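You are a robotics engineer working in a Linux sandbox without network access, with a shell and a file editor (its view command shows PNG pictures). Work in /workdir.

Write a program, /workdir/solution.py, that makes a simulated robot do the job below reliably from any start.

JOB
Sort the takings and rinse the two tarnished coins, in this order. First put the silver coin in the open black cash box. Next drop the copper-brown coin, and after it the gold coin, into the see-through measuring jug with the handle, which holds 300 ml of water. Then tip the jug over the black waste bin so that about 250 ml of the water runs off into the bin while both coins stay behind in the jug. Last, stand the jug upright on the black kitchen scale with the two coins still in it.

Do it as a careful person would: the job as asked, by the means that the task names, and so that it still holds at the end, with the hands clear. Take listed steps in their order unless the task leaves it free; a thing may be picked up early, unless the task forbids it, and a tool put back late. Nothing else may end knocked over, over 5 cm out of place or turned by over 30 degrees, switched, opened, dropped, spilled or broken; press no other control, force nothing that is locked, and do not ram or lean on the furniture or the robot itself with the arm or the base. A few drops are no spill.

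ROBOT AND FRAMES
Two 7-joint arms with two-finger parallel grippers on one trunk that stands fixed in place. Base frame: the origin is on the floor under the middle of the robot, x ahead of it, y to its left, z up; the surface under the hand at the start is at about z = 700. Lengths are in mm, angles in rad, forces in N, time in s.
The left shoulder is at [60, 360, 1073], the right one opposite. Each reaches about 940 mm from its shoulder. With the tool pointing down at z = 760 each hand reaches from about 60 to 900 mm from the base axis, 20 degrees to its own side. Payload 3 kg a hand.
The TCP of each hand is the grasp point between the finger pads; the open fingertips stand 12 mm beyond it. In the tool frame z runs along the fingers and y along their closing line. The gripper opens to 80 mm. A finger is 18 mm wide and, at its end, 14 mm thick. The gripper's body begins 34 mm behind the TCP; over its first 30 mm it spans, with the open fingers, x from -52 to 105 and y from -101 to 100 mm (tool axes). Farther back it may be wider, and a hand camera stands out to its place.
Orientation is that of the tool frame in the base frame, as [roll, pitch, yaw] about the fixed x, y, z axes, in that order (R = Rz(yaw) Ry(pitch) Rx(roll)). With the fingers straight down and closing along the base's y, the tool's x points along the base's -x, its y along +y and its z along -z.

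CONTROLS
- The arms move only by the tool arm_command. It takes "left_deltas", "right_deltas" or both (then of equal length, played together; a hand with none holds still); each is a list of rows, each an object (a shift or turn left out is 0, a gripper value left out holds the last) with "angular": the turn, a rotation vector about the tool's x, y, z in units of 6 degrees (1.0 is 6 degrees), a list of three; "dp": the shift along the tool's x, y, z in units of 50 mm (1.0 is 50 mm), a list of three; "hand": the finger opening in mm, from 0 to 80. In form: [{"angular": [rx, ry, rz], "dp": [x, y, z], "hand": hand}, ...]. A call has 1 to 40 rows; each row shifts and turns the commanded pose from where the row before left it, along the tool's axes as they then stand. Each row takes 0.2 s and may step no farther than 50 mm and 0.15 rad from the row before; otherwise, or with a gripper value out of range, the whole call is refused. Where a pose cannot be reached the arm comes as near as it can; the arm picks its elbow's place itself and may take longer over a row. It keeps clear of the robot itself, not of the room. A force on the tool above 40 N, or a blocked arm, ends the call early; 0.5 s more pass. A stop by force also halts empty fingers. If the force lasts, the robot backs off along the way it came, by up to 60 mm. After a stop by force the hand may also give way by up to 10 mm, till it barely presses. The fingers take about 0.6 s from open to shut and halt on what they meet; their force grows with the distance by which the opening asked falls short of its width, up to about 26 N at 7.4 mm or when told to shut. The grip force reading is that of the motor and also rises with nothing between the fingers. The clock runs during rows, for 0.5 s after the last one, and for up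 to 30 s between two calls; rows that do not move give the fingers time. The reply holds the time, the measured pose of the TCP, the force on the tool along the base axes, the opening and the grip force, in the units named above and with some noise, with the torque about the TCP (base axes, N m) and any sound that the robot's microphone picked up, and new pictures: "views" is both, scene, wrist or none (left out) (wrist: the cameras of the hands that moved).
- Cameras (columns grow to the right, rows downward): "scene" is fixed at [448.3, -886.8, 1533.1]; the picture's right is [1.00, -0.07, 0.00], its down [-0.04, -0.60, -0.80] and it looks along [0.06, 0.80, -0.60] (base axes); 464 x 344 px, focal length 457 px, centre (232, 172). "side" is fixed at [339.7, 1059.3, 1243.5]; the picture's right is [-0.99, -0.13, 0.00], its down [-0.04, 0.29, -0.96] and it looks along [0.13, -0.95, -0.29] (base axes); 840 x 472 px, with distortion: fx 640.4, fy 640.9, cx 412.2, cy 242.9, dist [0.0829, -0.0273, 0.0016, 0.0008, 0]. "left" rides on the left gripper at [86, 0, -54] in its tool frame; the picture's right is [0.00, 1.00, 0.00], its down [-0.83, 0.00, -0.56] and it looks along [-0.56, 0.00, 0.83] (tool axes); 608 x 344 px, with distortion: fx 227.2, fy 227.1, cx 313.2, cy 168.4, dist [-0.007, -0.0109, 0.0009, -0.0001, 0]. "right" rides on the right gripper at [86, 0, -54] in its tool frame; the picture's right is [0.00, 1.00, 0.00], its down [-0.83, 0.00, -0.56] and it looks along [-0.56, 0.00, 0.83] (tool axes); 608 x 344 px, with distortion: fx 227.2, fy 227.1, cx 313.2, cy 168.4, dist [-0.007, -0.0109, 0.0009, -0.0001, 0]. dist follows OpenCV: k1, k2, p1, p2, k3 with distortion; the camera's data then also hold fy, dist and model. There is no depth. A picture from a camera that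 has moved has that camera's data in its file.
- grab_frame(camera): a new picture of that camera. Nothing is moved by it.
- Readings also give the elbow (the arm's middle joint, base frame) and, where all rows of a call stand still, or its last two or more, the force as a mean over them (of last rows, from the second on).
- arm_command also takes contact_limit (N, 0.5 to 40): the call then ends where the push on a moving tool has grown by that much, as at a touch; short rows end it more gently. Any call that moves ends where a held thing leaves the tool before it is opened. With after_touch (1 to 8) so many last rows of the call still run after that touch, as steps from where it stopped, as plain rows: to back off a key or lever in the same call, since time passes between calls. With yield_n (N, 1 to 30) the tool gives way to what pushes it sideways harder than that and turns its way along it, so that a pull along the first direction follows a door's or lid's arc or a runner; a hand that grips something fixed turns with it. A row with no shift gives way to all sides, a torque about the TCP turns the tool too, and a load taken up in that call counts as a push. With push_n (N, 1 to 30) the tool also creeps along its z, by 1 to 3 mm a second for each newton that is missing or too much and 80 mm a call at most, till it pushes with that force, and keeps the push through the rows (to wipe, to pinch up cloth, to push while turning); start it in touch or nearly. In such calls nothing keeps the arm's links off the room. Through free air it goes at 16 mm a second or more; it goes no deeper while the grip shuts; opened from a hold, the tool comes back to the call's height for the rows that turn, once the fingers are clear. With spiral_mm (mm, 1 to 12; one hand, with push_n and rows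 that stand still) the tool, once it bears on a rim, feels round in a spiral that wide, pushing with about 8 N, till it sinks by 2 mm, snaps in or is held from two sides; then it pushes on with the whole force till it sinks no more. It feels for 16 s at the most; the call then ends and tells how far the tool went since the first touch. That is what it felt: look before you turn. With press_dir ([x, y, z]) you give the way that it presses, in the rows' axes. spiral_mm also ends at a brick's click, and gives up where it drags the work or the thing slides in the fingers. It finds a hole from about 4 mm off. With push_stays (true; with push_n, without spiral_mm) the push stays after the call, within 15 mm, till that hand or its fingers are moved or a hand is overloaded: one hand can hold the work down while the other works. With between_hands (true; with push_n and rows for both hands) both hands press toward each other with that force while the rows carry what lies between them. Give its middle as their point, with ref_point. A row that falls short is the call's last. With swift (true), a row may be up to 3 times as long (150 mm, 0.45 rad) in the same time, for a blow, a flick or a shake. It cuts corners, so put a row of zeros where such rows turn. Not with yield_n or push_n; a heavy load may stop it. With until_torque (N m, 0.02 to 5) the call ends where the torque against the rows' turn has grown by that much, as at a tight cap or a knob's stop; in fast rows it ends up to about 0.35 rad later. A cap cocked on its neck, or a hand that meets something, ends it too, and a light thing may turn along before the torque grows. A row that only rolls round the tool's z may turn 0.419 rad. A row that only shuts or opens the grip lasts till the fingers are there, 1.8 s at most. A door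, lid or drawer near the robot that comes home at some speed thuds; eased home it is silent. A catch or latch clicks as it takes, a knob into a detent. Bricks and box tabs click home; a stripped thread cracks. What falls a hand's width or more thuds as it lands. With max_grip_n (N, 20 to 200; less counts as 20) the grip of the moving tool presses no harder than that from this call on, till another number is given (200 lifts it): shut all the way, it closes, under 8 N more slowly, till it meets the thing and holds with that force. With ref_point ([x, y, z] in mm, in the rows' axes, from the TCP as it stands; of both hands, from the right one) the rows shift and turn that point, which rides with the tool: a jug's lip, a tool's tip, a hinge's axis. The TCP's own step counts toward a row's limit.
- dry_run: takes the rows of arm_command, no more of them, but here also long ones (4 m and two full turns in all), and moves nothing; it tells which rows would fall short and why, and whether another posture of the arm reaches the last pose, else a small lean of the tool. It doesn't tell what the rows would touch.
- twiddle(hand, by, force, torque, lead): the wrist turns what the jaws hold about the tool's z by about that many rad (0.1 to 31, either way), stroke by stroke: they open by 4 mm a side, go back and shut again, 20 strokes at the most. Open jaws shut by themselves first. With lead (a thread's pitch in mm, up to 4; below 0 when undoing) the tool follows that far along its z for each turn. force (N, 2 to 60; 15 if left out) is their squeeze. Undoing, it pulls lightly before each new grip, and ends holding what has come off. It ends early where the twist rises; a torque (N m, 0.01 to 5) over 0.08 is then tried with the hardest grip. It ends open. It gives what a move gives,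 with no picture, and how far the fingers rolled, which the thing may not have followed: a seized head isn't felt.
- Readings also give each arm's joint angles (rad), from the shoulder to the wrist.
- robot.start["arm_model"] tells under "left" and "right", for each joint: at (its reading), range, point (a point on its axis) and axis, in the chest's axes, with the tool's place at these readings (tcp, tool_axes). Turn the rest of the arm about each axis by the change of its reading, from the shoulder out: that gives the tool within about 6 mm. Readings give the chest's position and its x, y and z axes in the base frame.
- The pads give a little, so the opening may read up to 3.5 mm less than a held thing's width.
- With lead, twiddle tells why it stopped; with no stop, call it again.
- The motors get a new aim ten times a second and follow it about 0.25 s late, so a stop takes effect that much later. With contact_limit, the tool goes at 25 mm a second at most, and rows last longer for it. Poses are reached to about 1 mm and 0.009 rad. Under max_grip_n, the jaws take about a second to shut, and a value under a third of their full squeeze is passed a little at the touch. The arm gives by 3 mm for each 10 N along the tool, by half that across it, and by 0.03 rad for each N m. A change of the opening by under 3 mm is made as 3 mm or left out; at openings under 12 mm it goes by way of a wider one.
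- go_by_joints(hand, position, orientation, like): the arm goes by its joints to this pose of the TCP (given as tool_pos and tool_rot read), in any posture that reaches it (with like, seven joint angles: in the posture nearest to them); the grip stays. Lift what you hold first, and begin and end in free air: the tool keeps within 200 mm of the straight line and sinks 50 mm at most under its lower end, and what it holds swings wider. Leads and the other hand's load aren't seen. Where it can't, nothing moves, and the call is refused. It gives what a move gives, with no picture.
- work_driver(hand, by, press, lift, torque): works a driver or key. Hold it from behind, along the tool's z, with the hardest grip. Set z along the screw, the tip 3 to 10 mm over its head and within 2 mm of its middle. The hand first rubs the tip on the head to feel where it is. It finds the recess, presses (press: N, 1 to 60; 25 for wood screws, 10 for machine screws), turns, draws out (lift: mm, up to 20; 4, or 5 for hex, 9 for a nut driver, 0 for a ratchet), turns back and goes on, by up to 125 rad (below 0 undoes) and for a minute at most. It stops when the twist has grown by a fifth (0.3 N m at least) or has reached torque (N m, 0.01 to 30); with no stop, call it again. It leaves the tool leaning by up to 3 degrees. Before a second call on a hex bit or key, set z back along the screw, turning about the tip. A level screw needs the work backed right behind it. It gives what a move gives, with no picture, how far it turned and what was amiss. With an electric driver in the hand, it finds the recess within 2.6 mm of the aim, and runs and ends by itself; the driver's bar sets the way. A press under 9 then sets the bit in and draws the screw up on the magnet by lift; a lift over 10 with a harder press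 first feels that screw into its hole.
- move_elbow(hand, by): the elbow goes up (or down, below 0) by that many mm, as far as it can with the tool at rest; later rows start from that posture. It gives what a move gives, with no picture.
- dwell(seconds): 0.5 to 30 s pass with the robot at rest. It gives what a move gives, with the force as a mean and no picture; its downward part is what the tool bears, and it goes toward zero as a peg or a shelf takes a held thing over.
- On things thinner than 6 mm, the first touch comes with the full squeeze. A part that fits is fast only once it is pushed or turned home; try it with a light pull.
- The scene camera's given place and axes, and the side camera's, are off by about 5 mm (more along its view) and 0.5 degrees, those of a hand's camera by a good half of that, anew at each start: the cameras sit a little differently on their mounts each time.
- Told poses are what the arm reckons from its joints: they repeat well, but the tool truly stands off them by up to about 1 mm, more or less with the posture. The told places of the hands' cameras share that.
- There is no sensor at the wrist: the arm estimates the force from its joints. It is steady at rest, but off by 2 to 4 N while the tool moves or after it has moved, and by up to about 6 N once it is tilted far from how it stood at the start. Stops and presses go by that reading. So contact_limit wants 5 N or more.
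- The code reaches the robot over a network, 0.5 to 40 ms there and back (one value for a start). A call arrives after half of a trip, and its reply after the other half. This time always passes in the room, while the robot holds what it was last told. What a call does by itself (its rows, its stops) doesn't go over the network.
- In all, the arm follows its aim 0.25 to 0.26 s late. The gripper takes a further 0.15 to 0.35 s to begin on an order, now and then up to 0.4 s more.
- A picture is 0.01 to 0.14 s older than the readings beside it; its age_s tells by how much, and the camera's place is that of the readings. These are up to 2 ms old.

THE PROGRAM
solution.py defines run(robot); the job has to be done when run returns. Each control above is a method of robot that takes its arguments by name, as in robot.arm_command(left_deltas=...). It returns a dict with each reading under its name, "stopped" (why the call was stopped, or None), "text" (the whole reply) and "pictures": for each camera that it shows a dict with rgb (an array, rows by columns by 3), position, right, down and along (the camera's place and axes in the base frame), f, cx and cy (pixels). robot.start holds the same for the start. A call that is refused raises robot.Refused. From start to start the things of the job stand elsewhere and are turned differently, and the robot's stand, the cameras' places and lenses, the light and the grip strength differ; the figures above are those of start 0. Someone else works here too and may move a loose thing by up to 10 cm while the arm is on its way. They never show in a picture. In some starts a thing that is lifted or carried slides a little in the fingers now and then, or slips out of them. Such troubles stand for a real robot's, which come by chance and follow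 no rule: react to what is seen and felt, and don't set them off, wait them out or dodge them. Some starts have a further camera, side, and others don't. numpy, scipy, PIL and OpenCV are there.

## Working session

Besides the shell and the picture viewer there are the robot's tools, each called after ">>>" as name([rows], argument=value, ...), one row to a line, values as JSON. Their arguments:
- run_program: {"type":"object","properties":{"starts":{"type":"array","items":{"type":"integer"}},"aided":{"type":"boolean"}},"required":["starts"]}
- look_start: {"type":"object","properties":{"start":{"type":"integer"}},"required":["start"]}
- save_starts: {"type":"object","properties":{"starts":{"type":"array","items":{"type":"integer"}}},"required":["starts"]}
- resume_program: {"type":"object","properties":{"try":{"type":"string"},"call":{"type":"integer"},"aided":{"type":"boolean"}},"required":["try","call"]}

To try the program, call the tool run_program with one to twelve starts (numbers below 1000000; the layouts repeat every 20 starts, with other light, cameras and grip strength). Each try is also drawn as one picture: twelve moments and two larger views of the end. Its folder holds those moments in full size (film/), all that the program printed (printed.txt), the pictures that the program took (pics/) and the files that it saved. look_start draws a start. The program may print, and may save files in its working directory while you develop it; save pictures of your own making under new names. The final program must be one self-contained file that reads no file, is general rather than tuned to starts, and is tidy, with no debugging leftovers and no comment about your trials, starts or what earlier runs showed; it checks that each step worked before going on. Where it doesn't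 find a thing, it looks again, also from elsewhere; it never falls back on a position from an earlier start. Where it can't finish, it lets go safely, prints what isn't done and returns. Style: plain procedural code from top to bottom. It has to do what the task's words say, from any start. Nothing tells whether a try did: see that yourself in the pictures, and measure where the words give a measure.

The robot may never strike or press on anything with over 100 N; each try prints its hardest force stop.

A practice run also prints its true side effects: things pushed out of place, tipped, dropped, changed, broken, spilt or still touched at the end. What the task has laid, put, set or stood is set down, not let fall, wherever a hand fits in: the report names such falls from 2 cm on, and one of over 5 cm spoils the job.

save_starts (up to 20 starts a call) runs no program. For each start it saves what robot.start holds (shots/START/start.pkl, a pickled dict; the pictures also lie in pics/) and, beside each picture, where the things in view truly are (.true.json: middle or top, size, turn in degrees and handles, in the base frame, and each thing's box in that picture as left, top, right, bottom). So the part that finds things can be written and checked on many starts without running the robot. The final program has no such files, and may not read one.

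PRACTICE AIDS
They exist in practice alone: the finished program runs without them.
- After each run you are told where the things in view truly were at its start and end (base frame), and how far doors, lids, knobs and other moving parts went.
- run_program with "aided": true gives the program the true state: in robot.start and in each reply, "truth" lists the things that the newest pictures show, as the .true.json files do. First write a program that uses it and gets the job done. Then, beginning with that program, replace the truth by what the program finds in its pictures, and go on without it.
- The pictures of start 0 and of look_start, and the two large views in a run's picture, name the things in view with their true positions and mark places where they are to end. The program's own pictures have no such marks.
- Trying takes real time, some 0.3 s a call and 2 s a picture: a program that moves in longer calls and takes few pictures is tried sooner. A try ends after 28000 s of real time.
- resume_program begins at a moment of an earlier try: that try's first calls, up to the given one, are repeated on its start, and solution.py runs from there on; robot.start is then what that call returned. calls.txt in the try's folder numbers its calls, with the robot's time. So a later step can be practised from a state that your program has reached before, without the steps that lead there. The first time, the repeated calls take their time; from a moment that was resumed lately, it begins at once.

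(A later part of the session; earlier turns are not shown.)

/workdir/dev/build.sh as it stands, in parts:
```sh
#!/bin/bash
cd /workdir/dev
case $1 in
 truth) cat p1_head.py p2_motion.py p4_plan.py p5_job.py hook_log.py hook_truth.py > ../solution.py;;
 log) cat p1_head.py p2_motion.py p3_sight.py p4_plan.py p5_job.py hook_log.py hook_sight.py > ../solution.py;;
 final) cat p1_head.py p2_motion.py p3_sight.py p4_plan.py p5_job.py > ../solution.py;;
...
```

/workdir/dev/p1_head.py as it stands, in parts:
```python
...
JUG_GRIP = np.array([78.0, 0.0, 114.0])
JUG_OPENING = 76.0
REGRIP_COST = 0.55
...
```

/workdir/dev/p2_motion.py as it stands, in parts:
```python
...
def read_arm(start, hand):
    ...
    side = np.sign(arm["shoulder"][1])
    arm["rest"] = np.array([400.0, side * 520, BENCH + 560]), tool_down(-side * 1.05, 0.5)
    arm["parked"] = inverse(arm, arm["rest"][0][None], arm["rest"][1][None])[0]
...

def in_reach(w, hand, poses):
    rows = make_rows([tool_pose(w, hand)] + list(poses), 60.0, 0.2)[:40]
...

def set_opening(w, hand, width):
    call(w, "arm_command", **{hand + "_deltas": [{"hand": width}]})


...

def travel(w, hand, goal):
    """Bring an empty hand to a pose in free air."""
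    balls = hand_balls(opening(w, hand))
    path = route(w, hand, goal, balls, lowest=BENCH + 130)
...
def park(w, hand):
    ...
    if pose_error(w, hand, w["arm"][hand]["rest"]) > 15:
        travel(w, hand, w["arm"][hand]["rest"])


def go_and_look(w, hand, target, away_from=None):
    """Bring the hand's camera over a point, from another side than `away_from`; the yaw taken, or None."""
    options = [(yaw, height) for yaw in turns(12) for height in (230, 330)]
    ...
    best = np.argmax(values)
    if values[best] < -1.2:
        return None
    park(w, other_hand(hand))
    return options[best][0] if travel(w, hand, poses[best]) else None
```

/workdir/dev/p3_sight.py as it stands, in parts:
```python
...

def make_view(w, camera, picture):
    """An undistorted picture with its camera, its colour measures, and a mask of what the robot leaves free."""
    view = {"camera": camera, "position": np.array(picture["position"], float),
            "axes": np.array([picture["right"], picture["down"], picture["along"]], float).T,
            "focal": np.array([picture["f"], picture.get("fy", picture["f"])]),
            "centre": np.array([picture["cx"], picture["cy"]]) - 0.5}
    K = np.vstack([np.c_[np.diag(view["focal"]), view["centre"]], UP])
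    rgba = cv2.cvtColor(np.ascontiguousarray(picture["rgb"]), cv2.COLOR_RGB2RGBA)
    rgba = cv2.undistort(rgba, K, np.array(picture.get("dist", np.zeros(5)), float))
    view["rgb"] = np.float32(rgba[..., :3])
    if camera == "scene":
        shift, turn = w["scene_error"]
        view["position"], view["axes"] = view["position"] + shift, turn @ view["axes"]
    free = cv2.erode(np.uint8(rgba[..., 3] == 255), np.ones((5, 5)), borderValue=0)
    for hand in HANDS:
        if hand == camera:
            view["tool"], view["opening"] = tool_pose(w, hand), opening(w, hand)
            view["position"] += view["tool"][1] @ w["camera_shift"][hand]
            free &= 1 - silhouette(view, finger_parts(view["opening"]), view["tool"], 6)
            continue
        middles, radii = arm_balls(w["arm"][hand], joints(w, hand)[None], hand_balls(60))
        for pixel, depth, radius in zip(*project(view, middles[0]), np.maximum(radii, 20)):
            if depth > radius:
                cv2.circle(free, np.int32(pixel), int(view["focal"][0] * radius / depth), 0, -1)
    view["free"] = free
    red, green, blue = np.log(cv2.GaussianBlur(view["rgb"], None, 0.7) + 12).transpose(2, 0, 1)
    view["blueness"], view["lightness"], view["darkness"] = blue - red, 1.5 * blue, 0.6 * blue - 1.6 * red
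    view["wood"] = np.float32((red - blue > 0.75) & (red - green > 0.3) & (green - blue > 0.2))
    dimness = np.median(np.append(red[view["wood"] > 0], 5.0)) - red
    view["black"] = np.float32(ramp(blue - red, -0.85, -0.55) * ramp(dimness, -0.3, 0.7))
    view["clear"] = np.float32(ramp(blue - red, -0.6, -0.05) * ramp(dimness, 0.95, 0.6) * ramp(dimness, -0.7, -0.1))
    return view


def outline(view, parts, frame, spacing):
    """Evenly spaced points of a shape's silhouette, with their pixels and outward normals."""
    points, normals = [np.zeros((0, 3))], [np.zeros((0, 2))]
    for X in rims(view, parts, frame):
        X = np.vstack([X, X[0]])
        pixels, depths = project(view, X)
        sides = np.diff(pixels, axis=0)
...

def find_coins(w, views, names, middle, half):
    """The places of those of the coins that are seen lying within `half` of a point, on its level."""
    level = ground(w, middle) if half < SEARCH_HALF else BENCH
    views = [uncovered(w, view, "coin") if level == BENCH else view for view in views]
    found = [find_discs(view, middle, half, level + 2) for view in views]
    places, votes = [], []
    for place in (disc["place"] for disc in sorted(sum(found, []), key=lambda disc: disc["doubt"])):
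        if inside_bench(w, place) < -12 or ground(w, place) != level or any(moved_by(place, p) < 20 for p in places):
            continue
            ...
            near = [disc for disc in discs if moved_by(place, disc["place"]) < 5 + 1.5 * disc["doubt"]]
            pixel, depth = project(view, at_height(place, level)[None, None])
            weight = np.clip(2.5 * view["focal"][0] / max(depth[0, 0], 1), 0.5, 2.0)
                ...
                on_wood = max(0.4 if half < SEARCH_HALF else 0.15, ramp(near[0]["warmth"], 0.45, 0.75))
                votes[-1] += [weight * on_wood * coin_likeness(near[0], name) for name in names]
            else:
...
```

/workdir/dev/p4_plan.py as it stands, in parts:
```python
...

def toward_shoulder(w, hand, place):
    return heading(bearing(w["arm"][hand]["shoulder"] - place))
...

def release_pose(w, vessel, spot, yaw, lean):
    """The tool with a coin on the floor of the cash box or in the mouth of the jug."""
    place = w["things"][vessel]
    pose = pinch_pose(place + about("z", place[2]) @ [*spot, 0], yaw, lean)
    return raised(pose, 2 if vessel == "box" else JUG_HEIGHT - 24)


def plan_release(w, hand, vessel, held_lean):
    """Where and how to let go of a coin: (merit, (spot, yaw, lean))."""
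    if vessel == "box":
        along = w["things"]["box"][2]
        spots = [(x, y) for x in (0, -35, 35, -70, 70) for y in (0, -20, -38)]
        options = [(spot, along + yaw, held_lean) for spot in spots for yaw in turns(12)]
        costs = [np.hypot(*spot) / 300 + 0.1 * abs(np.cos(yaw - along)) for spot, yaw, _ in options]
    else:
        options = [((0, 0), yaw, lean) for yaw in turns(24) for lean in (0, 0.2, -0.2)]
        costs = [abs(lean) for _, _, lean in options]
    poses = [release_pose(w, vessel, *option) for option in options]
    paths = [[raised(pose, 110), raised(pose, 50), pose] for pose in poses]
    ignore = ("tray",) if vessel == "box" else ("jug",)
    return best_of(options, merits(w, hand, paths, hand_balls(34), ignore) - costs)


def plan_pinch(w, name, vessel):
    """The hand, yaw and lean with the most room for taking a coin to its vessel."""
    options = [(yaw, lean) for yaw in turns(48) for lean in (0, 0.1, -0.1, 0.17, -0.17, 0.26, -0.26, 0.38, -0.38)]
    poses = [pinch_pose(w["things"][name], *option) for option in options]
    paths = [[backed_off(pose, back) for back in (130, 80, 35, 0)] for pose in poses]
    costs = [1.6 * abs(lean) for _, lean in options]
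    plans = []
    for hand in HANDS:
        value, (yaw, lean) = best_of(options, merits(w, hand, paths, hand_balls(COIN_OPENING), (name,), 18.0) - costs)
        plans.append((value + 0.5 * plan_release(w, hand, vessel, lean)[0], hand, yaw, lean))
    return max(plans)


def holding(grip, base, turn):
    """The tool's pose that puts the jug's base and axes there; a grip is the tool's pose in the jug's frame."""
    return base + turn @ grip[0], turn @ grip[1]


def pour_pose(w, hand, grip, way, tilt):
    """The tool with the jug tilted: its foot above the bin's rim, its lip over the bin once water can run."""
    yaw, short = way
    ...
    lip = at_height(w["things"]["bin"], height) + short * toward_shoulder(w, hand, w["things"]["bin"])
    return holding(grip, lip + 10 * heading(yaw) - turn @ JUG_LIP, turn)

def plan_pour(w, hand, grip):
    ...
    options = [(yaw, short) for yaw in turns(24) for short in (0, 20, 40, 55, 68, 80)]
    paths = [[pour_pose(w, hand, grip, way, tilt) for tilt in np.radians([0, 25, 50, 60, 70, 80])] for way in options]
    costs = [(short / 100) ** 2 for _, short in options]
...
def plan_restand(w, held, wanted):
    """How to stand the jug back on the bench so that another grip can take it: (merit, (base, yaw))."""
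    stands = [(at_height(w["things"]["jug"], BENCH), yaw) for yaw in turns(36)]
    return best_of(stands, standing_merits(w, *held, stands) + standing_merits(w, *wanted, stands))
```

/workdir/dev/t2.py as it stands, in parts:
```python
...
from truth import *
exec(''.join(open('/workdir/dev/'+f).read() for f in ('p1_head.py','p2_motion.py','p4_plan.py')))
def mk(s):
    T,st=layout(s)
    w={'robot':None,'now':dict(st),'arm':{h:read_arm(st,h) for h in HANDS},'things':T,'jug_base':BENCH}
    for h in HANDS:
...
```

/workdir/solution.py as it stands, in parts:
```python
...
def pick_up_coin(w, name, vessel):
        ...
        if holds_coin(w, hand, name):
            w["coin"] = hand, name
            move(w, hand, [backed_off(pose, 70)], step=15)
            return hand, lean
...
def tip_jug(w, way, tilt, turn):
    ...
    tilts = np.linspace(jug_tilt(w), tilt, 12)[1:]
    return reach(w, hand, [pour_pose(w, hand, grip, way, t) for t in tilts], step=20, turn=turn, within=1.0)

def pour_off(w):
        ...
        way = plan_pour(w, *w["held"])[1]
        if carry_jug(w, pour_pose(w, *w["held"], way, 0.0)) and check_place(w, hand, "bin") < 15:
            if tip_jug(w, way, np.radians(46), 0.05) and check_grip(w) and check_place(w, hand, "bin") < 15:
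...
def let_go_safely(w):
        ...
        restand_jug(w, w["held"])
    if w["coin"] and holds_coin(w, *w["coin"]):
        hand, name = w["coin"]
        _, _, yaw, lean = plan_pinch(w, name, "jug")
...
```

View /workdir/v/a.png

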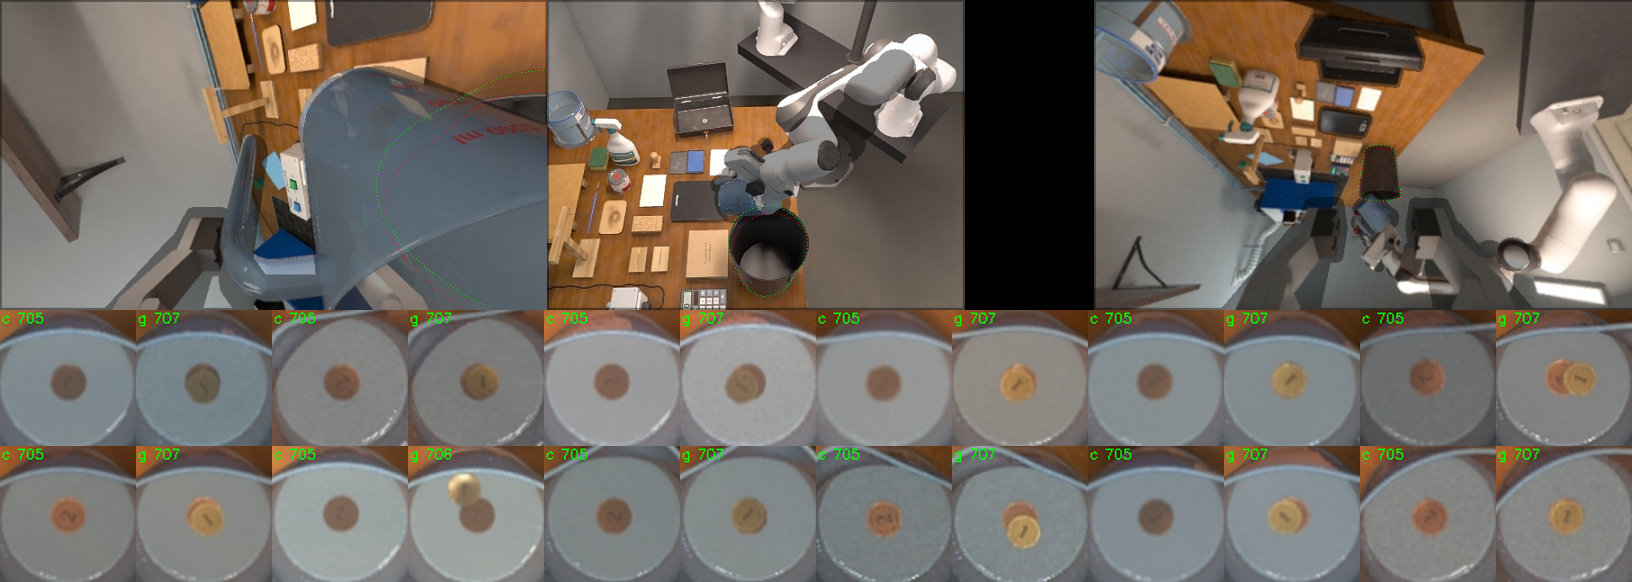

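```bash
cd /workdir/dev; python3 - <<'E'
s=open('p3_sight.py').read()
# hand cameras true themselves up on the finger pads
a=s.index('def make_view'); b=s.index('def outline')
s=s[:a]+'''def make_view(w, camera, picture):
    """An undistorted picture with its camera, its colour measures, and a mask of what the robot leaves free."""
    view = {"camera": camera, "position": np.array(picture["position"], float),
            "axes": np.array([picture["right"], picture["down"], picture["along"]], float).T,
            "focal": np.array([picture["f"], picture.get("fy", picture["f"])]),
            "centre": np.array([picture["cx"], picture["cy"]]) - 0.5}
    lens = np.vstack([np.c_[np.diag(view["focal"]), view["centre"]], UP])
    rgba = cv2.cvtColor(np.ascontiguousarray(picture["rgb"]), cv2.COLOR_RGB2RGBA)
    rgba = cv2.undistort(rgba, lens, np.array(picture.get("dist", np.zeros(5)), float))
    view["rgb"] = np.float32(rgba[..., :3])
    view["free"] = cv2.erode(np.uint8(rgba[..., 3] == 255), np.ones((5, 5)), borderValue=0)

    red, green, blue = np.log(cv2.GaussianBlur(view["rgb"], None, 0.7) + 12).transpose(2, 0, 1)
    view["blueness"], view["lightness"], view["darkness"] = blue - red, 1.5 * blue, 0.6 * blue - 1.6 * red
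    view["wood"] = np.float32((red - blue > 0.75) & (red - green > 0.3) & (green - blue > 0.2))
    dimness = np.median(np.append(red[view["wood"] > 0], 5.0)) - red
    view["black"] = np.float32(ramp(blue - red, -0.85, -0.55) * ramp(dimness, -0.3, 0.7))
    view["clear"] = np.float32(ramp(blue - red, -0.6, -0.05) * ramp(dimness, 0.95, 0.6) * ramp(dimness, -0.7, -0.1))

    if camera in HANDS:
        view["position"] += hand_camera_error(w, view)
        view["free"] &= 1 - silhouette(view, finger_parts(opening(w, camera)), tool_pose(w, camera), 6)
    else:
        shift, turn = w["scene_error"]
        view["position"], view["axes"] = view["position"] + shift, turn @ view["axes"]
    for hand in set(HANDS) - {camera}:
        middles, radii = arm_balls(w["arm"][hand], joints(w, hand)[None], hand_balls(60))
        for pixel, depth, radius in zip(*project(view, middles[0]), np.maximum(radii, 20)):
            if depth > radius:
                cv2.circle(view["free"], np.int32(pixel), int(view["focal"][0] * radius / depth), 0, -1)
    return view


def hand_camera_error(w, view):
    """How far a hand's camera is off its told place, by where it has seen the empty finger pads so far."""
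    hand = view["camera"]
    tcp, axes = tool_pose(w, hand)
    if not w["held"] and not w["coin"] and opening(w, hand) > 20:
        pads = [("darkness", pad_parts(opening(w, hand)))]
        (origin, _), share, _ = fit_shape([view], pads, (tcp, axes), [4, 4, 4, 0, 0, 0], (6, 4, 3, 2, 1, 0, 0))
        if share > 0.55:
            w["pad_errors"][hand].append((tcp - origin) @ axes)
    return axes @ np.median(w["pad_errors"][hand] or [np.zeros(3)], 0)


'''+s[b:]
s+='''

def coin_in_vessel(w, view, name, vessel):
    """Whether the view shows the coin on the floor of the cash box, or under the water in the jug."""
    place = w["things"][vessel]
    if vessel == "box":
        return any(coin_likeness(disc, name) > 0.3 and ground(w, disc["place"]) == BENCH + BOX_FLOOR
                   for disc in find_discs(view, place, 150, BENCH + BOX_FLOOR + 2))
    grid = level_grid(place, 44, 1.0, BENCH + 6)
    pixels = project(view, grid)[0]
    floor = (np.linalg.norm(grid[..., :2] - place[:2], axis=-1) < 44) & (sample(view["free"], pixels) > 0)
    if floor.sum() < 1500:
        return False
    tints = np.diff(np.log(cv2.GaussianBlur(sample(view["rgb"], pixels), None, 1.5) + 12))
    redder, yellower = (np.median(tints[floor], 0) - tints).transpose(2, 0, 1)
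    marks = floor & (redder + yellower > 0.2) & ((yellower > redder) == (name == "gold"))
    return 7 < ndimage.distance_transform_edt(marks).max() < 17


# ---------------------------------------------------------------- looking

# Where the hands look over the bench from: (x, y toward the hand's own side, z, yaw toward that side, lean).
SURVEY_ROUNDS = (((420, 170, 1200, 0.1, -0.25), (650, 200, 1180, -0.05, -0.22)),
                 ((470, 330, 1150, -0.5, 0.0), (540, 40, 1110, -0.6, -0.1)),
                 ((380, 0, 1110, 0.5, 0.1), (620, 380, 1150, -1.0, -0.1)))


def take_views(w, cameras):
    return [make_view(w, camera, call(w, "grab_frame", camera=camera)["pictures"][camera]) for camera in cameras]


def find_all(w, views):
    """Find the things and the coins still to be moved; the names of those not found."""
    known, w["things"], w["bench"] = w["things"], {}, find_bench(views)
    for name in LOOKS:
        place = find_thing(w, views, name, SEARCH_MIDDLE, SEARCH_HALF)
        if place is not None:
            w["things"][name] = place
    w["things"].update(find_coins(w, views, SEARCH_MIDDLE, SEARCH_HALF))
    missing = [name for name in [*LOOKS, *w["coins"]] if name not in w["things"]]
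    w["things"].update({name: known[name] for name in missing if name in known})
    return missing


def survey(w):
    """Look over the whole bench, from more places as long as something is missing."""
    for hand in HANDS:
        set_opening(w, hand, 80)
    views = take_views(w, ("scene", *HANDS))
    for poses in SURVEY_ROUNDS:
        for hand, side in zip(HANDS, (1, -1)):
            park(w, other_hand(hand))
            for x, y, z, yaw, lean in poses:
                travel(w, hand, (np.array([x, side * y, z], float), tool_down(side * yaw, lean)))
                views += take_views(w, [hand])
        missing = find_all(w, views)
        if not missing:
            true_up_scene_camera(w, views[0])
            return
    raise Failed("these were not found: " + ", ".join(missing))


def check_place(w, name, cameras=("scene", *HANDS)):
    """Look again for a thing near where it was; how far its place had to be changed."""
    old, views = w["things"][name], take_views(w, cameras)
    if name in COIN_WIDTH:
        place = find_coins(w, views, old, 125).get(name)
    else:
        place = find_thing(w, views, name, old, 110)
    if place is None:
        in_view = [outline(uncovered(w, view, name), SHAPES[name], thing_frame(w, name), 4.0)[0]
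                   for view in views if name in SHAPES]
        if in_view and len(np.vstack(in_view)) < 60:
            return 0.0
        raise Failed(f"the {name} is not where it was")
    if name in ("bin", "box") and moved_by(old, place) < 15:
        return 0.0
    w["things"][name] = place
    return moved_by(old, place)


def check_grip(w):
    """See how the jug sits in the fingers; False if it has left them."""
    hand, (point, turn) = w["held"]
    if opening(w, hand) < 2:
        base, axes = jug_frame(w)
        w["held"], w["things"]["jug"] = None, at_height(base, bearing(axes[:, 0]))
        move(w, hand, [raised(tool_pose(w, hand), 60)], step=15)
        return False
    point = np.array([JUG_GRIP[0] + (opening(w, hand) - JUG_GRIP_WIDTH) / 2, *point[1:]])
    w["held"] = hand, (point, turn)
    (base, axes), share, _ = fit_shape(take_views(w, [hand]), FEATURES["jug"], jug_frame(w),
                                       [2, 4, 6, 0.08, 0.03, 0.1], (16, 12, 8, 5, 3, 1, 0, 0), point)
    if share > 0.3:
        tcp, R = tool_pose(w, hand)
        w["held"] = hand, ((tcp - base) @ axes, axes.T @ R)
    return True


def coin_arrived(w, hand, name, vessel, released):
    """Look where a coin went from the fingers: True if into its vessel, False if it lies on the bench."""
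    spot, yaw = at_height(tool_pose(w, hand)[0], BENCH), None
    for look in range(TRIES):
        if look or not released:
            set_opening(w, hand, COIN_OPENING)
            yaw = go_and_look(w, hand, spot, yaw)
        view = take_views(w, [hand])[0]
        place = find_coins(w, [view], spot, 250).get(name)
        if place is not None:
            w["things"][name] = place
            return False
        if coin_in_vessel(w, view, name, vessel):
            return True
    if not released:
        raise Failed(f"the {name} coin slipped out of the fingers and is not to be seen")
    return True


'''
s=s.replace('''def find_coins(w, views, names, middle, half):
    """The places of those of the coins that are seen lying within `half` of a point, on its level."""
    level = ground(w, middle) if half < SEARCH_HALF else BENCH
    views = [uncovered(w, view, "coin") if level == BENCH else view for view in views]
    found = [find_discs(view, middle, half, level + 2) for view in views]''','''def find_coins(w, views, middle, half):
    """The places of the coins, of those still to be moved, that lie on the bench within `half` of a point."""
    names, views = w["coins"], [uncovered(w, view, "coin") for view in views]
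    found = [find_discs(view, middle, half, BENCH + 2) for view in views]''')
s=s.replace("if inside_bench(w, place) < -12 or ground(w, place) != level or any(","if inside_bench(w, place) < -12 or any(").replace("at_height(place, level)[None, None]","at_height(place, BENCH)[None, None]")
s=s.replace("votes[-1] += [weight * on_wood * coin_likeness(near[0], name) for name in names]","votes[-1] += weight * on_wood * np.array([coin_likeness(near[0], name) for name in names])")
open('p3_sight.py','w').write(s)

s=open('p1_head.py').read()
s=s.replace("JUG_OPENING = 76.0","JUG_GRIP_WIDTH, JUG_OPENING = 48.0, 76.0")
open('p1_head.py','w').write(s)

s=open('p2_motion.py').read()
s=s.replace("np.array([400.0, side * 520, BENCH + 560]), tool_down(-side * 1.05, 0.5)","np.array([530.0, side * 420, BENCH + 570]), tool_down(-side * 1.25, 0.35)")
a=s.index('def in_reach'); b=s.index('def set_opening'); s=s[:a]+s[b:]
s=s.replace('''def set_opening(w, hand, width):
    call(''','''def set_opening(w, hand, width):
    if abs(opening(w, hand) - width) > 1.5:
        call(''')
s=s.replace('''def travel(w, hand, goal):
    """Bring an empty hand to a pose in free air."""
''','''def lift_elbow(w, hand):
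    """Bring an elbow that has sunk outward, toward what may stand beside the robot, up again."""
    arm, (p, R) = w["arm"][hand], tool_pose(w, hand)
    sunk = forward(arm, inverse(arm, p[None], R[None])[0])[2][0, 3, 2] - w["now"][hand + "_elbow"][2]
    if sunk > 25:
        call(w, "move_elbow", hand=hand, by=float(sunk))


def travel(w, hand, goal):
    """Bring an empty hand to a pose in free air."""
    lift_elbow(w, hand)
''')
s=s.replace('''        travel(w, hand, w["arm"][hand]["rest"])
''','''        travel(w, hand, w["arm"][hand]["rest"])
        lift_elbow(w, hand)
''')
s=s.replace('''    """Bring the hand's camera over a point, from another side than `away_from`; the yaw taken, or None."""''','''    """Bring the hand's camera over a point, from another side than `away_from`; the yaw taken."""''')
s=s.replace('''    if values[best] < -1.2:
        return None
    park(w, other_hand(hand))
    return options[best][0] if travel(w, hand, poses[best]) else None''','''    travel(w, hand, poses[best])
    return options[best][0]''')
open('p2_motion.py','w').write(s)

s=open('p4_plan.py').read()
a=s.index('def release_pose'); b=s.index('def holding')
s=s[:a]+'''def release_pose(w, vessel, spot, yaw, lean):
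    """The tool with a coin just over the cash box's floor, the hand clear of its rim, or in the mouth of the jug."""
    place = w["things"][vessel]
    pose = pinch_pose(place + about("z", place[2]) @ [*spot, 0], yaw, lean)
    return raised(pose, 12 if vessel == "box" else JUG_HEIGHT - 24)


def plan_release(w, hand, name, vessel):
    """Where and how to let go of a coin: (merit, (spot, yaw, lean))."""
    along = w["things"][vessel][2]
    if vessel == "box":
        spots = [(x, y) for x in (0, -35, 35, -70, 70) for y in (0, -16, -32)]
        options = [(spot, along + yaw, 0) for spot in spots for yaw in turns(12)]
        costs = [np.hypot(*spot) / 400 + 0.1 * abs(np.cos(yaw - along)) for spot, yaw, _ in options]
    else:
        aside = 10 if name == "gold" else -10
        options = [(aside * heading(yaw - along)[:2], yaw, lean) for yaw in turns(24) for lean in (0, 0.2, -0.2)]
        costs = [abs(lean) for _, _, lean in options]
    poses = [release_pose(w, vessel, *option) for option in options]
    paths = [[raised(pose, HOVER[vessel]), raised(pose, 30), pose] for pose in poses]
    costs += np.array([moved_by(w["things"][name], at_height(p, 0)) / 1500 for p, _ in poses])
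    ignore = ("tray",) if vessel == "box" else ("jug",)
    return best_of(options, merits(w, hand, paths, hand_balls(34), ignore) - costs + min(costs))


def plan_pinch(w, name, vessel):
    """The hand, yaw and lean with the most room for taking a coin to its vessel."""
    leans = (0, 0.1, -0.1, 0.17, -0.17, 0.26, -0.26, 0.38, -0.38, 0.55, -0.55, 0.75, -0.75)
    options = [(yaw, lean) for yaw in turns(48) for lean in leans]
    poses = [pinch_pose(w["things"][name], *option) for option in options]
    paths = [[backed_off(pose, back) for back in (130, 80, 35, 0)] for pose in poses]
    costs = [1.6 * abs(lean) for _, lean in options]
    plans = []
    for hand in HANDS:
        _, ease, gap = rate_paths(w, hand, paths, hand_balls(COIN_OPENING), (name,))
        value, (yaw, lean) = best_of(options, merit(ease, gap, 18.0) - costs - 9 * ((gap < 0) | (ease < -0.1)))
        plans.append((value + 0.5 * plan_release(w, hand, name, vessel)[0], hand, yaw, lean))
    if max(plans)[0] < -9:
        raise Failed(f"no hand can get at the {name} coin")
    return max(plans)[1:]


'''+s[b:]
s=s.replace('''def toward_shoulder''','''# How far above the place of release a coin is brought before it is lowered.
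HOVER = {"box": 56.0, "jug": 110.0}


def toward_shoulder''',1)
open('p4_plan.py','w').write(s)
E
cat > p5_job.py <<'E'
# ---------------------------------------------------------------- the coins

def holds_coin(w, hand, name):
    return -6.0 < opening(w, hand) - COIN_WIDTH[name] < 0.4


def pick_up_coin(w, name, vessel):
    """Pinch the coin by its edge and lift it; the hand that has it, or None if it is to be tried afresh."""
    hand, yaw, lean = plan_pinch(w, name, vessel)
    park(w, other_hand(hand))
    set_opening(w, hand, COIN_OPENING)
    pose = pinch_pose(w["things"][name], yaw, lean)
    if not travel(w, hand, backed_off(pose, 130)):
        return None
    if check_place(w, "jug") > 12 and np.linalg.norm(w["things"]["jug"][:2] - pose[0][:2]) < 260:
        return None
    for back, leeway in ((130, 12), (28, 6)):
        if not reach(w, hand, [backed_off(pose, back)], step=25) or check_place(w, name, [hand]) > leeway:
            move(w, hand, [backed_off(pose, 130)], step=25)
            return None
        pose = pinch_pose(w["things"][name], yaw, lean)
    reach(w, hand, [backed_off(pose, 7)], step=8, within=0.7)
    if touch_down(w, hand, raised(pose, -7)) and tool_pose(w, hand)[0][2] < pose[0][2] + 1.5:
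        set_opening(w, hand, 0)
        if holds_coin(w, hand, name):
            move(w, hand, [backed_off(pose, 12)], step=4)
        if holds_coin(w, hand, name):
            w["coin"] = hand, name
            move(w, hand, [backed_off(pose, 45)], step=15)
            return hand
        set_opening(w, hand, COIN_OPENING)
    move(w, hand, [backed_off(pose, 130)], step=25)
    return None


def fall_risk(w, vessel):
    """A cost for ways on which a coin that slipped would fall far, off the bench or into the wrong vessel."""
    traps = [(w["things"][trap][:2], radius) for trap, radius in (("jug", 105), ("bin", 150)) if trap != vessel]

    def risk(points):
        by_edge = [max(0, 60 - inside_bench(w, p)) for p in points]
        over = [np.mean(np.linalg.norm(points[:, :2] - middle, axis=1) < radius) for middle, radius in traps]
        return np.mean(by_edge) / 150 + 1.5 * sum(over) + np.mean(points[:, 2] - BENCH) / 800
    return risk


def before_box(w, path):
    """How many poses of a path come before the cash box's tray."""
    origin, axes = thing_frame(w, "box")
    near = [solid_distance("box", (at_height(p, BENCH + 20) - origin) @ axes) < 25 for p, _ in path]
    return max(near.index(True), 1)


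def deliver_coin(w, hand, name, vessel):
    """Lay the held coin in the cash box or drop it into the jug; False if it left the fingers before."""
    for _ in range(TRIES):
        if not holds_coin(w, hand, name):
            return False
        way = plan_release(w, hand, name, vessel)[1]
        hover = raised(release_pose(w, vessel, *way), HOVER[vessel])
        path = route(w, hand, hover, hand_balls(25), (name, "tray"), BENCH + 80, fall_risk(w, vessel))
        if path is None:
            raise Failed(f"there is no clear way to the {vessel}")
        halt = before_box(w, path) if vessel == "box" else len(path)
        arrived = reach(w, hand, path[:halt], step=30, within=5)
        if not arrived or check_place(w, vessel) > 14:
            continue
        pose = release_pose(w, vessel, *way)
        arrived = holds_coin(w, hand, name) and move(w, hand, [*path[halt:], raised(pose, 28)], step=25)
        arrived = arrived and move(w, hand, [pose], step=5, contact_limit=10)
        if not holds_coin(w, hand, name):
            return False
        if arrived:
            set_opening(w, hand, COIN_WIDTH[name] + 11)
            call(w, "dwell", seconds=0.5)
        move(w, hand, [(at_height(tool_pose(w, hand)[0], pose[0][2] + 110), tool_pose(w, hand)[1])], step=20)
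        if arrived:
            return True
    raise Failed(f"the {name} coin could not be brought to the {vessel}")


def move_coin(w, name, vessel):
    for _ in range(3 * TRIES):
        hand = pick_up_coin(w, name, vessel)
        if hand is None:
            continue
        released = deliver_coin(w, hand, name, vessel)
        w["coin"] = None
        if coin_arrived(w, hand, name, vessel, released):
            w["coins"].remove(name)
            del w["things"][name]
            return
    raise Failed(f"the {name} coin could not be picked up")


# ---------------------------------------------------------------- the jug

def jug_frame(w):
    """The base and axes of the jug in the hand."""
    hand, (p, R) = w["held"]
    tcp, axes = tool_pose(w, hand)
    return tcp - axes @ R.T @ p, axes @ R.T


def jug_has_slid(w):
    return np.linalg.norm(w["held"][1][0] - JUG_GRIP) > 7.5


def take_jug(w, hand, grip):
    """Grip the jug where it stands and lift it; False if it is to be tried afresh."""
    park(w, other_hand(hand))
    set_opening(w, hand, JUG_OPENING)
    pose = holding(grip, *thing_frame(w, "jug"))
    if not travel(w, hand, backed_off(pose, 130)):
        return False
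    for back, leeway in ((130, 15), (62, 8)):
        if not reach(w, hand, [backed_off(pose, back)], step=25) or check_place(w, "jug", [hand]) > leeway:
            return False
        pose = holding(grip, *thing_frame(w, "jug"))
    reach(w, hand, [backed_off(pose, 58)], step=10, within=1.0)
    if move(w, hand, [pose], step=5, contact_limit=8) and pose_error(w, hand, pose) < 5:
        set_opening(w, hand, 0)
        if abs(opening(w, hand) - JUG_GRIP_WIDTH) < 6:
            w["held"] = hand, grip
            if move(w, hand, [raised(pose, 12)], step=3):
                move(w, hand, [raised(pose, 45)], step=10)
            return check_grip(w)
        set_opening(w, hand, JUG_OPENING)
    move(w, hand, [backed_off(pose, 130)], step=15)
    return False


def carry_jug(w, goal, lowest=BENCH + JUG_GRIP[2] + 100):
    hand, grip = w["held"]
    path = route(w, hand, goal, hand_balls(50, grip), ("jug",), lowest)
    if path is None:
        raise Failed("there is no clear way for the jug")
    arrived = reach(w, hand, path, step=25, turn=0.09, within=4)
    if not check_grip(w):
        raise Failed("the jug slipped out of the fingers")
    return arrived


def stand_jug(w, base, yaw):
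    """Lower the jug from above this place till it stands, let go and draw the fingers out."""
    hand, grip = w["held"]
    pose = holding(grip, base, about("z", yaw))
    reach(w, hand, [raised(pose, 18)], step=12, turn=0.05)
    stands = touch_down(w, hand, raised(pose, -12)) and tool_pose(w, hand)[0][2] < pose[0][2] + 15
    if not stands and opening(w, hand) > 2:
        move(w, hand, [raised(pose, 45)], step=12)
        check_grip(w)
        return False
    if stands:
        width = opening(w, hand)
        set_opening(w, hand, width + 6)
        set_opening(w, hand, min(width + 28, JUG_OPENING) if width > 30 else 22)
    w["held"], w["things"]["jug"] = None, at_height(base, yaw)
    pose = tool_pose(w, hand)
    move(w, hand, [backed_off(pose, 62), raised(backed_off(pose, 70), 60)], step=12)
    return True


def restand_jug(w, wanted):
    """Stand the held jug back on the bench: as it hangs, or turned to suit another grip wanted next."""
    base, yaw = plan_restand(w, w["held"], wanted)[1]
    for _ in range(TRIES):
        near = np.linalg.norm((jug_frame(w)[0] - base)[:2]) < 30
        goal = raised(holding(w["held"][1], base, about("z", yaw)), 45)
        if carry_jug(w, goal, *[0.0][:near]) and stand_jug(w, base, yaw) or not w["held"]:
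            return
    raise Failed("the jug could not be stood back on the bench")


def get_jug(w, to_pour):
    """End with the jug in a grip that suits what is left to do, by way of another grip if need be."""
    for _ in range(2 * TRIES):
        plans = plan_grips(w, to_pour)
        if w["held"]:
            restand_jug(w, plans[0][1:])
        stand = [(thing_frame(w, "jug")[0], w["things"]["jug"][2])]
        taking = np.array([standing_merits(w, hand, grip, stand)[0] for _, hand, grip in plans])
        totals = taking + [value for value, _, _ in plans]
        if totals.max() < plans[0][0] + taking.max() - 2 * REGRIP_COST:
            take_jug(w, *plans[np.argmax(taking)][1:])
        elif take_jug(w, *plans[np.argmax(totals)][1:]):
            return
    raise Failed("the jug could not be picked up")


def jug_tilt(w):
    return np.arcsin(jug_frame(w)[1][2, 0])


def tip_jug(w, way, tilt, turn):
    """Turn the jug about its lip to this tilt."""
    hand, grip = w["held"]
    tilts = np.linspace(jug_tilt(w), tilt, 12)[1:]
    return reach(w, hand, [pour_pose(w, hand, grip, way, t) for t in tilts], step=20, turn=turn, within=1.0)


def bring_over_bin(w):
    """End with the jug well seated in the fingers and tipped over the bin, short of pouring; the way it is tipped."""
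    for spare in reversed(range(TRIES + 1)):
        if not w["held"] or spare > 2 and jug_has_slid(w):
            get_jug(w, to_pour=True)
        if spare > 2 and jug_has_slid(w):
            continue
        hand = w["held"][0]
        way, cameras = plan_pour(w, *w["held"])[1], ("scene", other_hand(hand))
        if not carry_jug(w, pour_pose(w, *w["held"], way, 0.0)) or spare > 2 and jug_has_slid(w):
            continue
        if check_place(w, "bin", cameras) == 0:
            if tip_jug(w, way, np.radians(46), 0.06) and check_place(w, "bin", cameras) == 0:
                return way
            if check_grip(w):
                tip_jug(w, way, 0.0, 0.07)
    raise Failed("the jug could not be brought over the bin")


def pour_off(w):
    way = bring_over_bin(w)
    final = np.radians(np.interp(WATER_ML - POUR_ML, KEPT_ML, KEPT_TILT))
    for tilt in (np.radians(62), np.radians(72), final, final):
        if not check_grip(w):
            raise Failed("the jug slipped out of the fingers")
        if jug_tilt(w) < tilt - 0.012:
            tip_jug(w, way, tilt, 0.015)
    call(w, "dwell", seconds=4)
    poured = WATER_ML - np.interp(-np.degrees(jug_tilt(w)), -np.array(KEPT_TILT), KEPT_ML)
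    tip_jug(w, way, np.radians(50), 0.05)
    tip_jug(w, way, 0.0, 0.08)
    if poured < POUR_ML - 25:
        raise Failed(f"only about {poured:.0f} ml ran off")


def weigh_jug(w):
    for _ in range(TRIES):
        if not w["held"] or plan_weighing(w, *w["held"])[0] < -2 * REGRIP_COST:
            get_jug(w, to_pour=False)
        hand = w["held"][0]
        base, yaw = plan_weighing(w, *w["held"])[1]
        pan = w["things"]["scale"].copy()
        if not carry_jug(w, raised(holding(w["held"][1], base, about("z", yaw)), 60)):
            continue
        if check_place(w, "scale") < 15 and stand_jug(w, base + at_height(w["things"]["scale"] - pan, 0), yaw):
            check_place(w, "jug", [hand])
            if np.linalg.norm(w["things"]["jug"][:2] - w["things"]["scale"][:2]) < 30:
                return
    raise Failed("the jug could not be stood on the middle of the scale")


# ---------------------------------------------------------------- the job

def let_go_safely(w):
    """Set what is held down where it was taken."""
    if w["held"]:
        restand_jug(w, w["held"])
    if w["coin"] and holds_coin(w, *w["coin"]):
        hand, name = w["coin"]
        pose = pinch_pose(w["things"][name], *w["pinch"])
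        if not (travel(w, hand, backed_off(pose, 130)) and reach(w, hand, [backed_off(pose, 12)], step=20)):
            raise Failed(f"the {name} coin could not be laid back")
        touch_down(w, hand, raised(pose, -7))
        set_opening(w, hand, COIN_OPENING)
        move(w, hand, [backed_off(pose, 130)], step=25)
    w["coin"] = None


def run(robot):
    w = {"robot": robot, "now": dict(robot.start), "arm": {hand: read_arm(robot.start, hand) for hand in HANDS},
         "pad_errors": {hand: [] for hand in HANDS}, "scene_error": (np.zeros(3), np.eye(3)),
         "things": {}, "coins": list(COIN_WIDTH), "held": None, "coin": None}
    steps = [("the silver coin into the cash box", move_coin, ("silver", "box")),
             ("the copper coin into the jug", move_coin, ("copper", "jug")),
             ("the gold coin into the jug", move_coin, ("gold", "jug")),
             ("pouring the water off", pour_off, ()),
             ("the jug onto the scale", weigh_jug, ())]
    for _ in range(TRIES):
        try:
            let_go_safely(w)
            survey(w)
            while steps:
                _, step, arguments = steps[0]
                step(w, *arguments)
                print("Done:", steps.pop(0)[0])
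            break
        except (Failed, robot.Refused) as reason:
            print(f"Held up: {reason}.")
    if steps:
        print("Not done:", "; ".join(name for name, _, _ in steps))
    try:
        let_go_safely(w)
        for hand in sorted(HANDS, key=lambda hand: -pose_error(w, hand, w["arm"][hand]["rest"])):
            park(w, hand)
    except (Failed, robot.Refused) as reason:
        print(f"The hands are not clear: {reason}.")
E
python3 - <<'E'
s=open('p5_job.py').read()
s=s.replace('''            w["coin"] = hand, name
''','''            w["coin"] = hand, name, pose
''').replace('''    if w["coin"] and holds_coin(w, *w["coin"]):
        hand, name = w["coin"]
        pose = pinch_pose(w["things"][name], *w["pinch"])
''','''    if w["coin"] and holds_coin(w, *w["coin"][:2]):
        hand, name, pose = w["coin"]
''')
s=s.replace('''def carry_jug(w, goal, lowest=BENCH + JUG_GRIP[2] + 100):
    hand, grip = w["held"]
    path = route(w, hand, goal, hand_balls(50, grip), ("jug",), lowest)
''','''def carry_jug(w, base, yaw):
    """Bring the held jug upright to a place in the air, high over the bench if the way is long."""
    hand, grip = w["held"]
    lowest = BENCH + JUG_GRIP[2] + 100 if np.linalg.norm((jug_frame(w)[0] - base)[:2]) > 30 else 0.0
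    path = route(w, hand, holding(grip, base, about("z", yaw)), hand_balls(50, grip), ("jug",), lowest)
''')
s=s.replace('''        near = np.linalg.norm((jug_frame(w)[0] - base)[:2]) < 30
        goal = raised(holding(w["held"][1], base, about("z", yaw)), 45)
        if carry_jug(w, goal, *[0.0][:near]) and stand_jug(w, base, yaw) or not w["held"]:''','''        if (carry_jug(w, base + 45 * UP, yaw) and stand_jug(w, base, yaw)) or not w["held"]:''')
s=s.replace('''carry_jug(w, pour_pose(w, *w["held"], way, 0.0))''','''carry_jug(w, pour_frame(w, hand, way, 0.0)[0], way[0])''')
s=s.replace('''carry_jug(w, raised(holding(w["held"][1], base, about("z", yaw)), 60))''','''carry_jug(w, base + 60 * UP, yaw)''')
s=s.replace('''[pour_pose(w, hand, grip, way, t) for t in tilts]''','''[holding(grip, *pour_frame(w, hand, way, t)) for t in tilts]''')
open('p5_job.py','w').write(s)
s=open('p4_plan.py').read()
s=s.replace('''def pour_pose(w, hand, grip, way, tilt):
    """The tool with the jug tilted:''','''def pour_frame(w, hand, way, tilt):
    """The jug's base and axes at a tilt:''').replace("    return holding(grip, lip + 10 * heading(yaw) - turn @ JUG_LIP, turn)","    return lip + 10 * heading(yaw) - turn @ JUG_LIP, turn")
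s=s.replace('''    paths = [[pour_pose(w, hand, grip, way, tilt) for tilt in np.radians([0, 25, 50, 60, 70, 80])] for way in options]''','''    tilts = np.radians([0, 25, 50, 60, 70, 80])
    paths = [[holding(grip, *pour_frame(w, hand, way, tilt)) for tilt in tilts] for way in options]''')
s=s.replace('''    return best_of(stands, standing_merits(w, *held, stands) + standing_merits(w, *wanted, stands))''','''    costs = [0.05 * abs(wrap(yaw - w["things"]["jug"][2])) for _, yaw in stands]
    return best_of(stands, standing_merits(w, *held, stands) + standing_merits(w, *wanted, stands) - costs)''')
s=s.replace('''    stands = [(at_height(w["things"]["jug"], BENCH), yaw) for yaw in turns(36)]''','''    stands = [(thing_frame(w, "jug")[0], w["things"]["jug"][2] + yaw) for yaw in turns(36)]''')
open('p4_plan.py','w').write(s)
E
cat > hook_sight.py <<'E'


# ======================= DEV SIGHT HOOKS
import inspect
def take_views(w, cameras):
    pics = {c: call(w, 'grab_frame', camera=c)['pictures'][c] for c in cameras}
    fr = inspect.stack(0)[1].frame
    log_look(w, fr.f_code.co_name, fr.f_locals.get('hand') or inspect.stack(0)[2].frame.f_locals.get('hand'), fr.f_locals.get('name'), pics)
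    return [make_view(w, c, p) for c, p in pics.items()]
def err(w, n):
    t = DEV['truth'].get(n)
    if t is None or n not in w['things']: return n + '?'
    p = w['things'][n]; e = np.linalg.norm(p[:2] - t[:2]); y = 0 if n in COIN_WIDTH or n == 'bin' else np.degrees(wrap(p[2] - t[2]))
    return '%s e%.1f y%.0f%s' % (n, e, y, ' BAD' if e > 15 or abs(y) > 10 else '')
_find_all, _check_place, _check_grip, _coin_arrived = find_all, check_place, check_grip, coin_arrived
def find_all(w, views):
    r = _find_all(w, views); T('  SURVEY missing', r, [err(w, n) for n in w['things']], {n: np.round(p, 2).tolist() for n, p in w['things'].items()}); return r
def check_place(w, name, *a):
    r = _check_place(w, name, *a); T('  check', name, round(r, 1), err(w, name), '' if name in COIN_WIDTH else np.round(w['last'], 2)); return r
def check_grip(w):
    r = _check_grip(w); t = DEV['raw'].get('jug')
    if r:
        base, axes = jug_frame(w)
        T('  grip', np.round(w['held'][1][0] - JUG_GRIP, 1), 'centre', np.round(base + axes @ [14.2, 0, 72.5]), 'yaw %.0f tilt %.1f' % (np.degrees(bearing(axes[:, 0])), np.degrees(np.arccos(min(1, axes[2, 2])))), 'true', t and (t['centre'], t['yaw'], t['tilt']))
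    else: T('  grip LOST')
    return r
def coin_arrived(w, hand, name, vessel, released):
    n0 = DEV['n']; r = _coin_arrived(w, hand, name, vessel, released); t = DEV['raw'].get(name)
    T('  arrived', name, 'released', released, '->', r, 'calls', DEV['n'] - n0, t and t['centre'], '' if r else err(w, name)); return r
E
sed -i "s/'jug_base':BENCH/'coins':list(COIN_WIDTH)/; s/('p1_head.py','p2_motion.py','p4_plan.py')/('p1_head.py','p2_motion.py','p3_sight.py','p4_plan.py','p5_job.py')/" t2.py
cat > t7.py <<'E'
from t2 import *
for s in map(int,sys.argv[1:]):
    w=mk(s); t=time.time(); o=''
    for n,v in (('silver','box'),('copper','jug'),('gold','jug')):
        h,yaw,lean=plan_pinch(w,n,v); r=plan_release(w,h,n,v)
        pose=pinch_pose(w['things'][n],yaw,lean)
        _,e,g=rate_paths(w,h,[[backed_off(pose, back) for back in (130, 80, 35, 0)]],hand_balls(42),(n,))
        o+=f' {n[0]} {h[0]} l{lean} e{e[0]:.2f} g{g[0]:.0f} rel{r[0]:.2f} |'
        del w['things'][n]
    plans=plan_grips(w,True); stand=[(thing_frame(w,'jug')[0],w['things']['jug'][2])]
    taking=np.array([standing_merits(w,h,g,stand)[0] for _,h,g in plans]); tot=taking+[v for v,_,_ in plans]; k=np.argmax(tot)
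    o+=f' best {plans[0][0]:.2f}{plans[0][1][0]} direct {tot[k]:.2f}{plans[k][1][0]} take{taking[k]:.2f} pour{plan_pour(w,*plans[k][1:])[0]:.2f} weigh{plan_weighing(w,*plans[k][1:])[0]:.2f} regrip {tot.max() < plans[0][0] + taking.max() - 2 * REGRIP_COST}'
    print(s,o,round(time.time()-t,1))
E
./build.sh log; python3 t7.py 0 1 2 3 4 5 6 7 8 9 > ../v/o1.txt & python3 t7.py 10 11 12 13 14 15 16 17 18 19 > ../v/o2.txt; wait; cat ../v/o1.txt ../v/o2.txt
```

```text
1403 ../solution.py
0  s r l-0.1 e0.41 g29 rel0.00 | c l l0 e0.72 g46 rel-0.00 | g r l0 e0.70 g18 rel0.00 | best 0.00l direct 0.00l take0.00 pour0.00 weigh0.00 regrip False 5.3
1  s r l0.1 e0.38 g14 rel-0.03 | c l l0 e0.44 g53 rel-0.00 | g l l0 e0.57 g46 rel-0.00 | best -0.11l direct -0.11l take0.00 pour-0.04 weigh-0.07 regrip False 5.4
2  s r l0.38 e0.40 g16 rel-0.08 | c r l0.1 e0.46 g21 rel0.00 | g l l0 e0.66 g53 rel-0.00 | best -1.01l direct -1.01l take0.00 pour-0.46 weigh-1.80 regrip False 5.4
3  s r l0 e0.78 g19 rel0.00 | c r l0 e0.56 g53 rel0.00 | g l l0 e0.62 g47 rel-0.00 | best -0.16l direct -0.16l take0.00 pour-0.16 weigh0.00 regrip False 5.4
4  s r l0 e0.49 g1 rel0.00 | c r l0 e0.45 g53 rel0.00 | g l l0 e0.62 g47 rel-0.00 | best -0.16l direct -0.16l take0.00 pour-0.16 weigh0.00 regrip False 5.1
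5  s r l0 e0.47 g19 rel-0.08 | c l l0 e0.44 g34 rel0.00 | g l l0 e0.57 g46 rel-0.00 | best -0.11l direct -0.11l take0.00 pour-0.04 weigh-0.07 regrip False 4.9
6  s r l0 e0.29 g13 rel-0.24 | c l l0 e0.46 g28 rel-0.00 | g r l0 e0.68 g18 rel0.00 | best 0.00l direct 0.00l take0.00 pour0.00 weigh0.00 regrip False 4.9
7  s r l0 e0.44 g15 rel-0.09 | c l l0 e0.45 g49 rel0.00 | g l l0 e0.57 g46 rel-0.00 | best -0.11l direct -0.11l take0.00 pour-0.04 weigh-0.07 regrip False 4.9
8  s r l-0.1 e0.40 g25 rel0.00 | c l l0 e0.72 g41 rel-0.00 | g r l0 e0.70 g18 rel0.00 | best 0.00l direct 0.00l take0.00 pour0.00 weigh0.00 regrip False 5.0
9  s r l0.1 e0.20 g8 rel0.00 | c l l0 e0.45 g25 rel0.00 | g l l0 e0.55 g53 rel-0.00 | best -0.11l direct -0.11l take0.00 pour-0.04 weigh-0.07 regrip False 4.9
10  s r l0 e0.31 g12 rel-0.66 | c l l0 e0.78 g26 rel0.00 | g r l0 e0.70 g18 rel0.00 | best 0.00l direct -0.66l take-0.66 pour0.00 weigh0.00 regrip False 5.4
11  s r l0.38 e0.40 g15 rel-0.09 | c r l0 e0.43 g35 rel0.00 | g l l0 e0.57 g46 rel-0.00 | best -0.11l direct -0.11l take0.00 pour-0.04 weigh-0.07 regrip False 5.8
12  s r l0.38 e0.44 g17 rel0.00 | c r l0 e0.67 g20 rel0.00 | g l l0 e0.62 g47 rel-0.00 | best -0.16l direct -0.16l take0.00 pour-0.16 weigh0.00 regrip False 5.3
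13  s r l0 e0.29 g14 rel0.00 | c l l0 e0.50 g25 rel0.00 | g r l0 e0.68 g24 rel0.00 | best 0.00l direct -0.46r take0.00 pour-0.46 weigh0.00 regrip False 5.2
14  s r l0 e0.33 g17 rel0.00 | c l l0 e0.53 g26 rel-0.00 | g r l0 e0.68 g18 rel0.00 | best 0.00l direct 0.00l take0.00 pour0.00 weigh0.00 regrip False 5.1
15  s r l0 e0.47 g21 rel-0.12 | c l l0 e0.43 g48 rel0.00 | g l l0 e0.63 g47 rel-0.00 | best -0.47l direct -0.47l take0.00 pour-0.27 weigh-0.07 regrip False 5.1
16  s r l0 e0.61 g23 rel0.00 | c l l0 e0.49 g53 rel-0.00 | g l l0 e0.72 g47 rel-0.00 | best -1.01l direct -1.01l take0.00 pour-0.46 weigh-2.48 regrip False 5.1
17  s r l0.26 e0.69 g15 rel0.00 | c r l0 e0.52 g24 rel-0.09 | g l l0 e0.70 g33 rel-0.20 | best -1.01l direct -1.01l take0.00 pour-0.46 weigh-1.80 regrip False 5.0
18  s r l-0.1 e0.42 g18 rel0.00 | c l l0 e0.76 g36 rel-0.00 | g r l0 e0.70 g18 rel-0.00 | best 0.00l direct -0.38l take-0.38 pour0.00 weigh0.00 regrip False 5.3
19  s r l0 e0.66 g36 rel0.00 | c r l0 e0.50 g53 rel-0.00 | g l l0 e0.60 g43 rel-0.00 | best -0.16l direct -0.16l take0.00 pour-0.16 weigh0.00 regrip False 5.0
```

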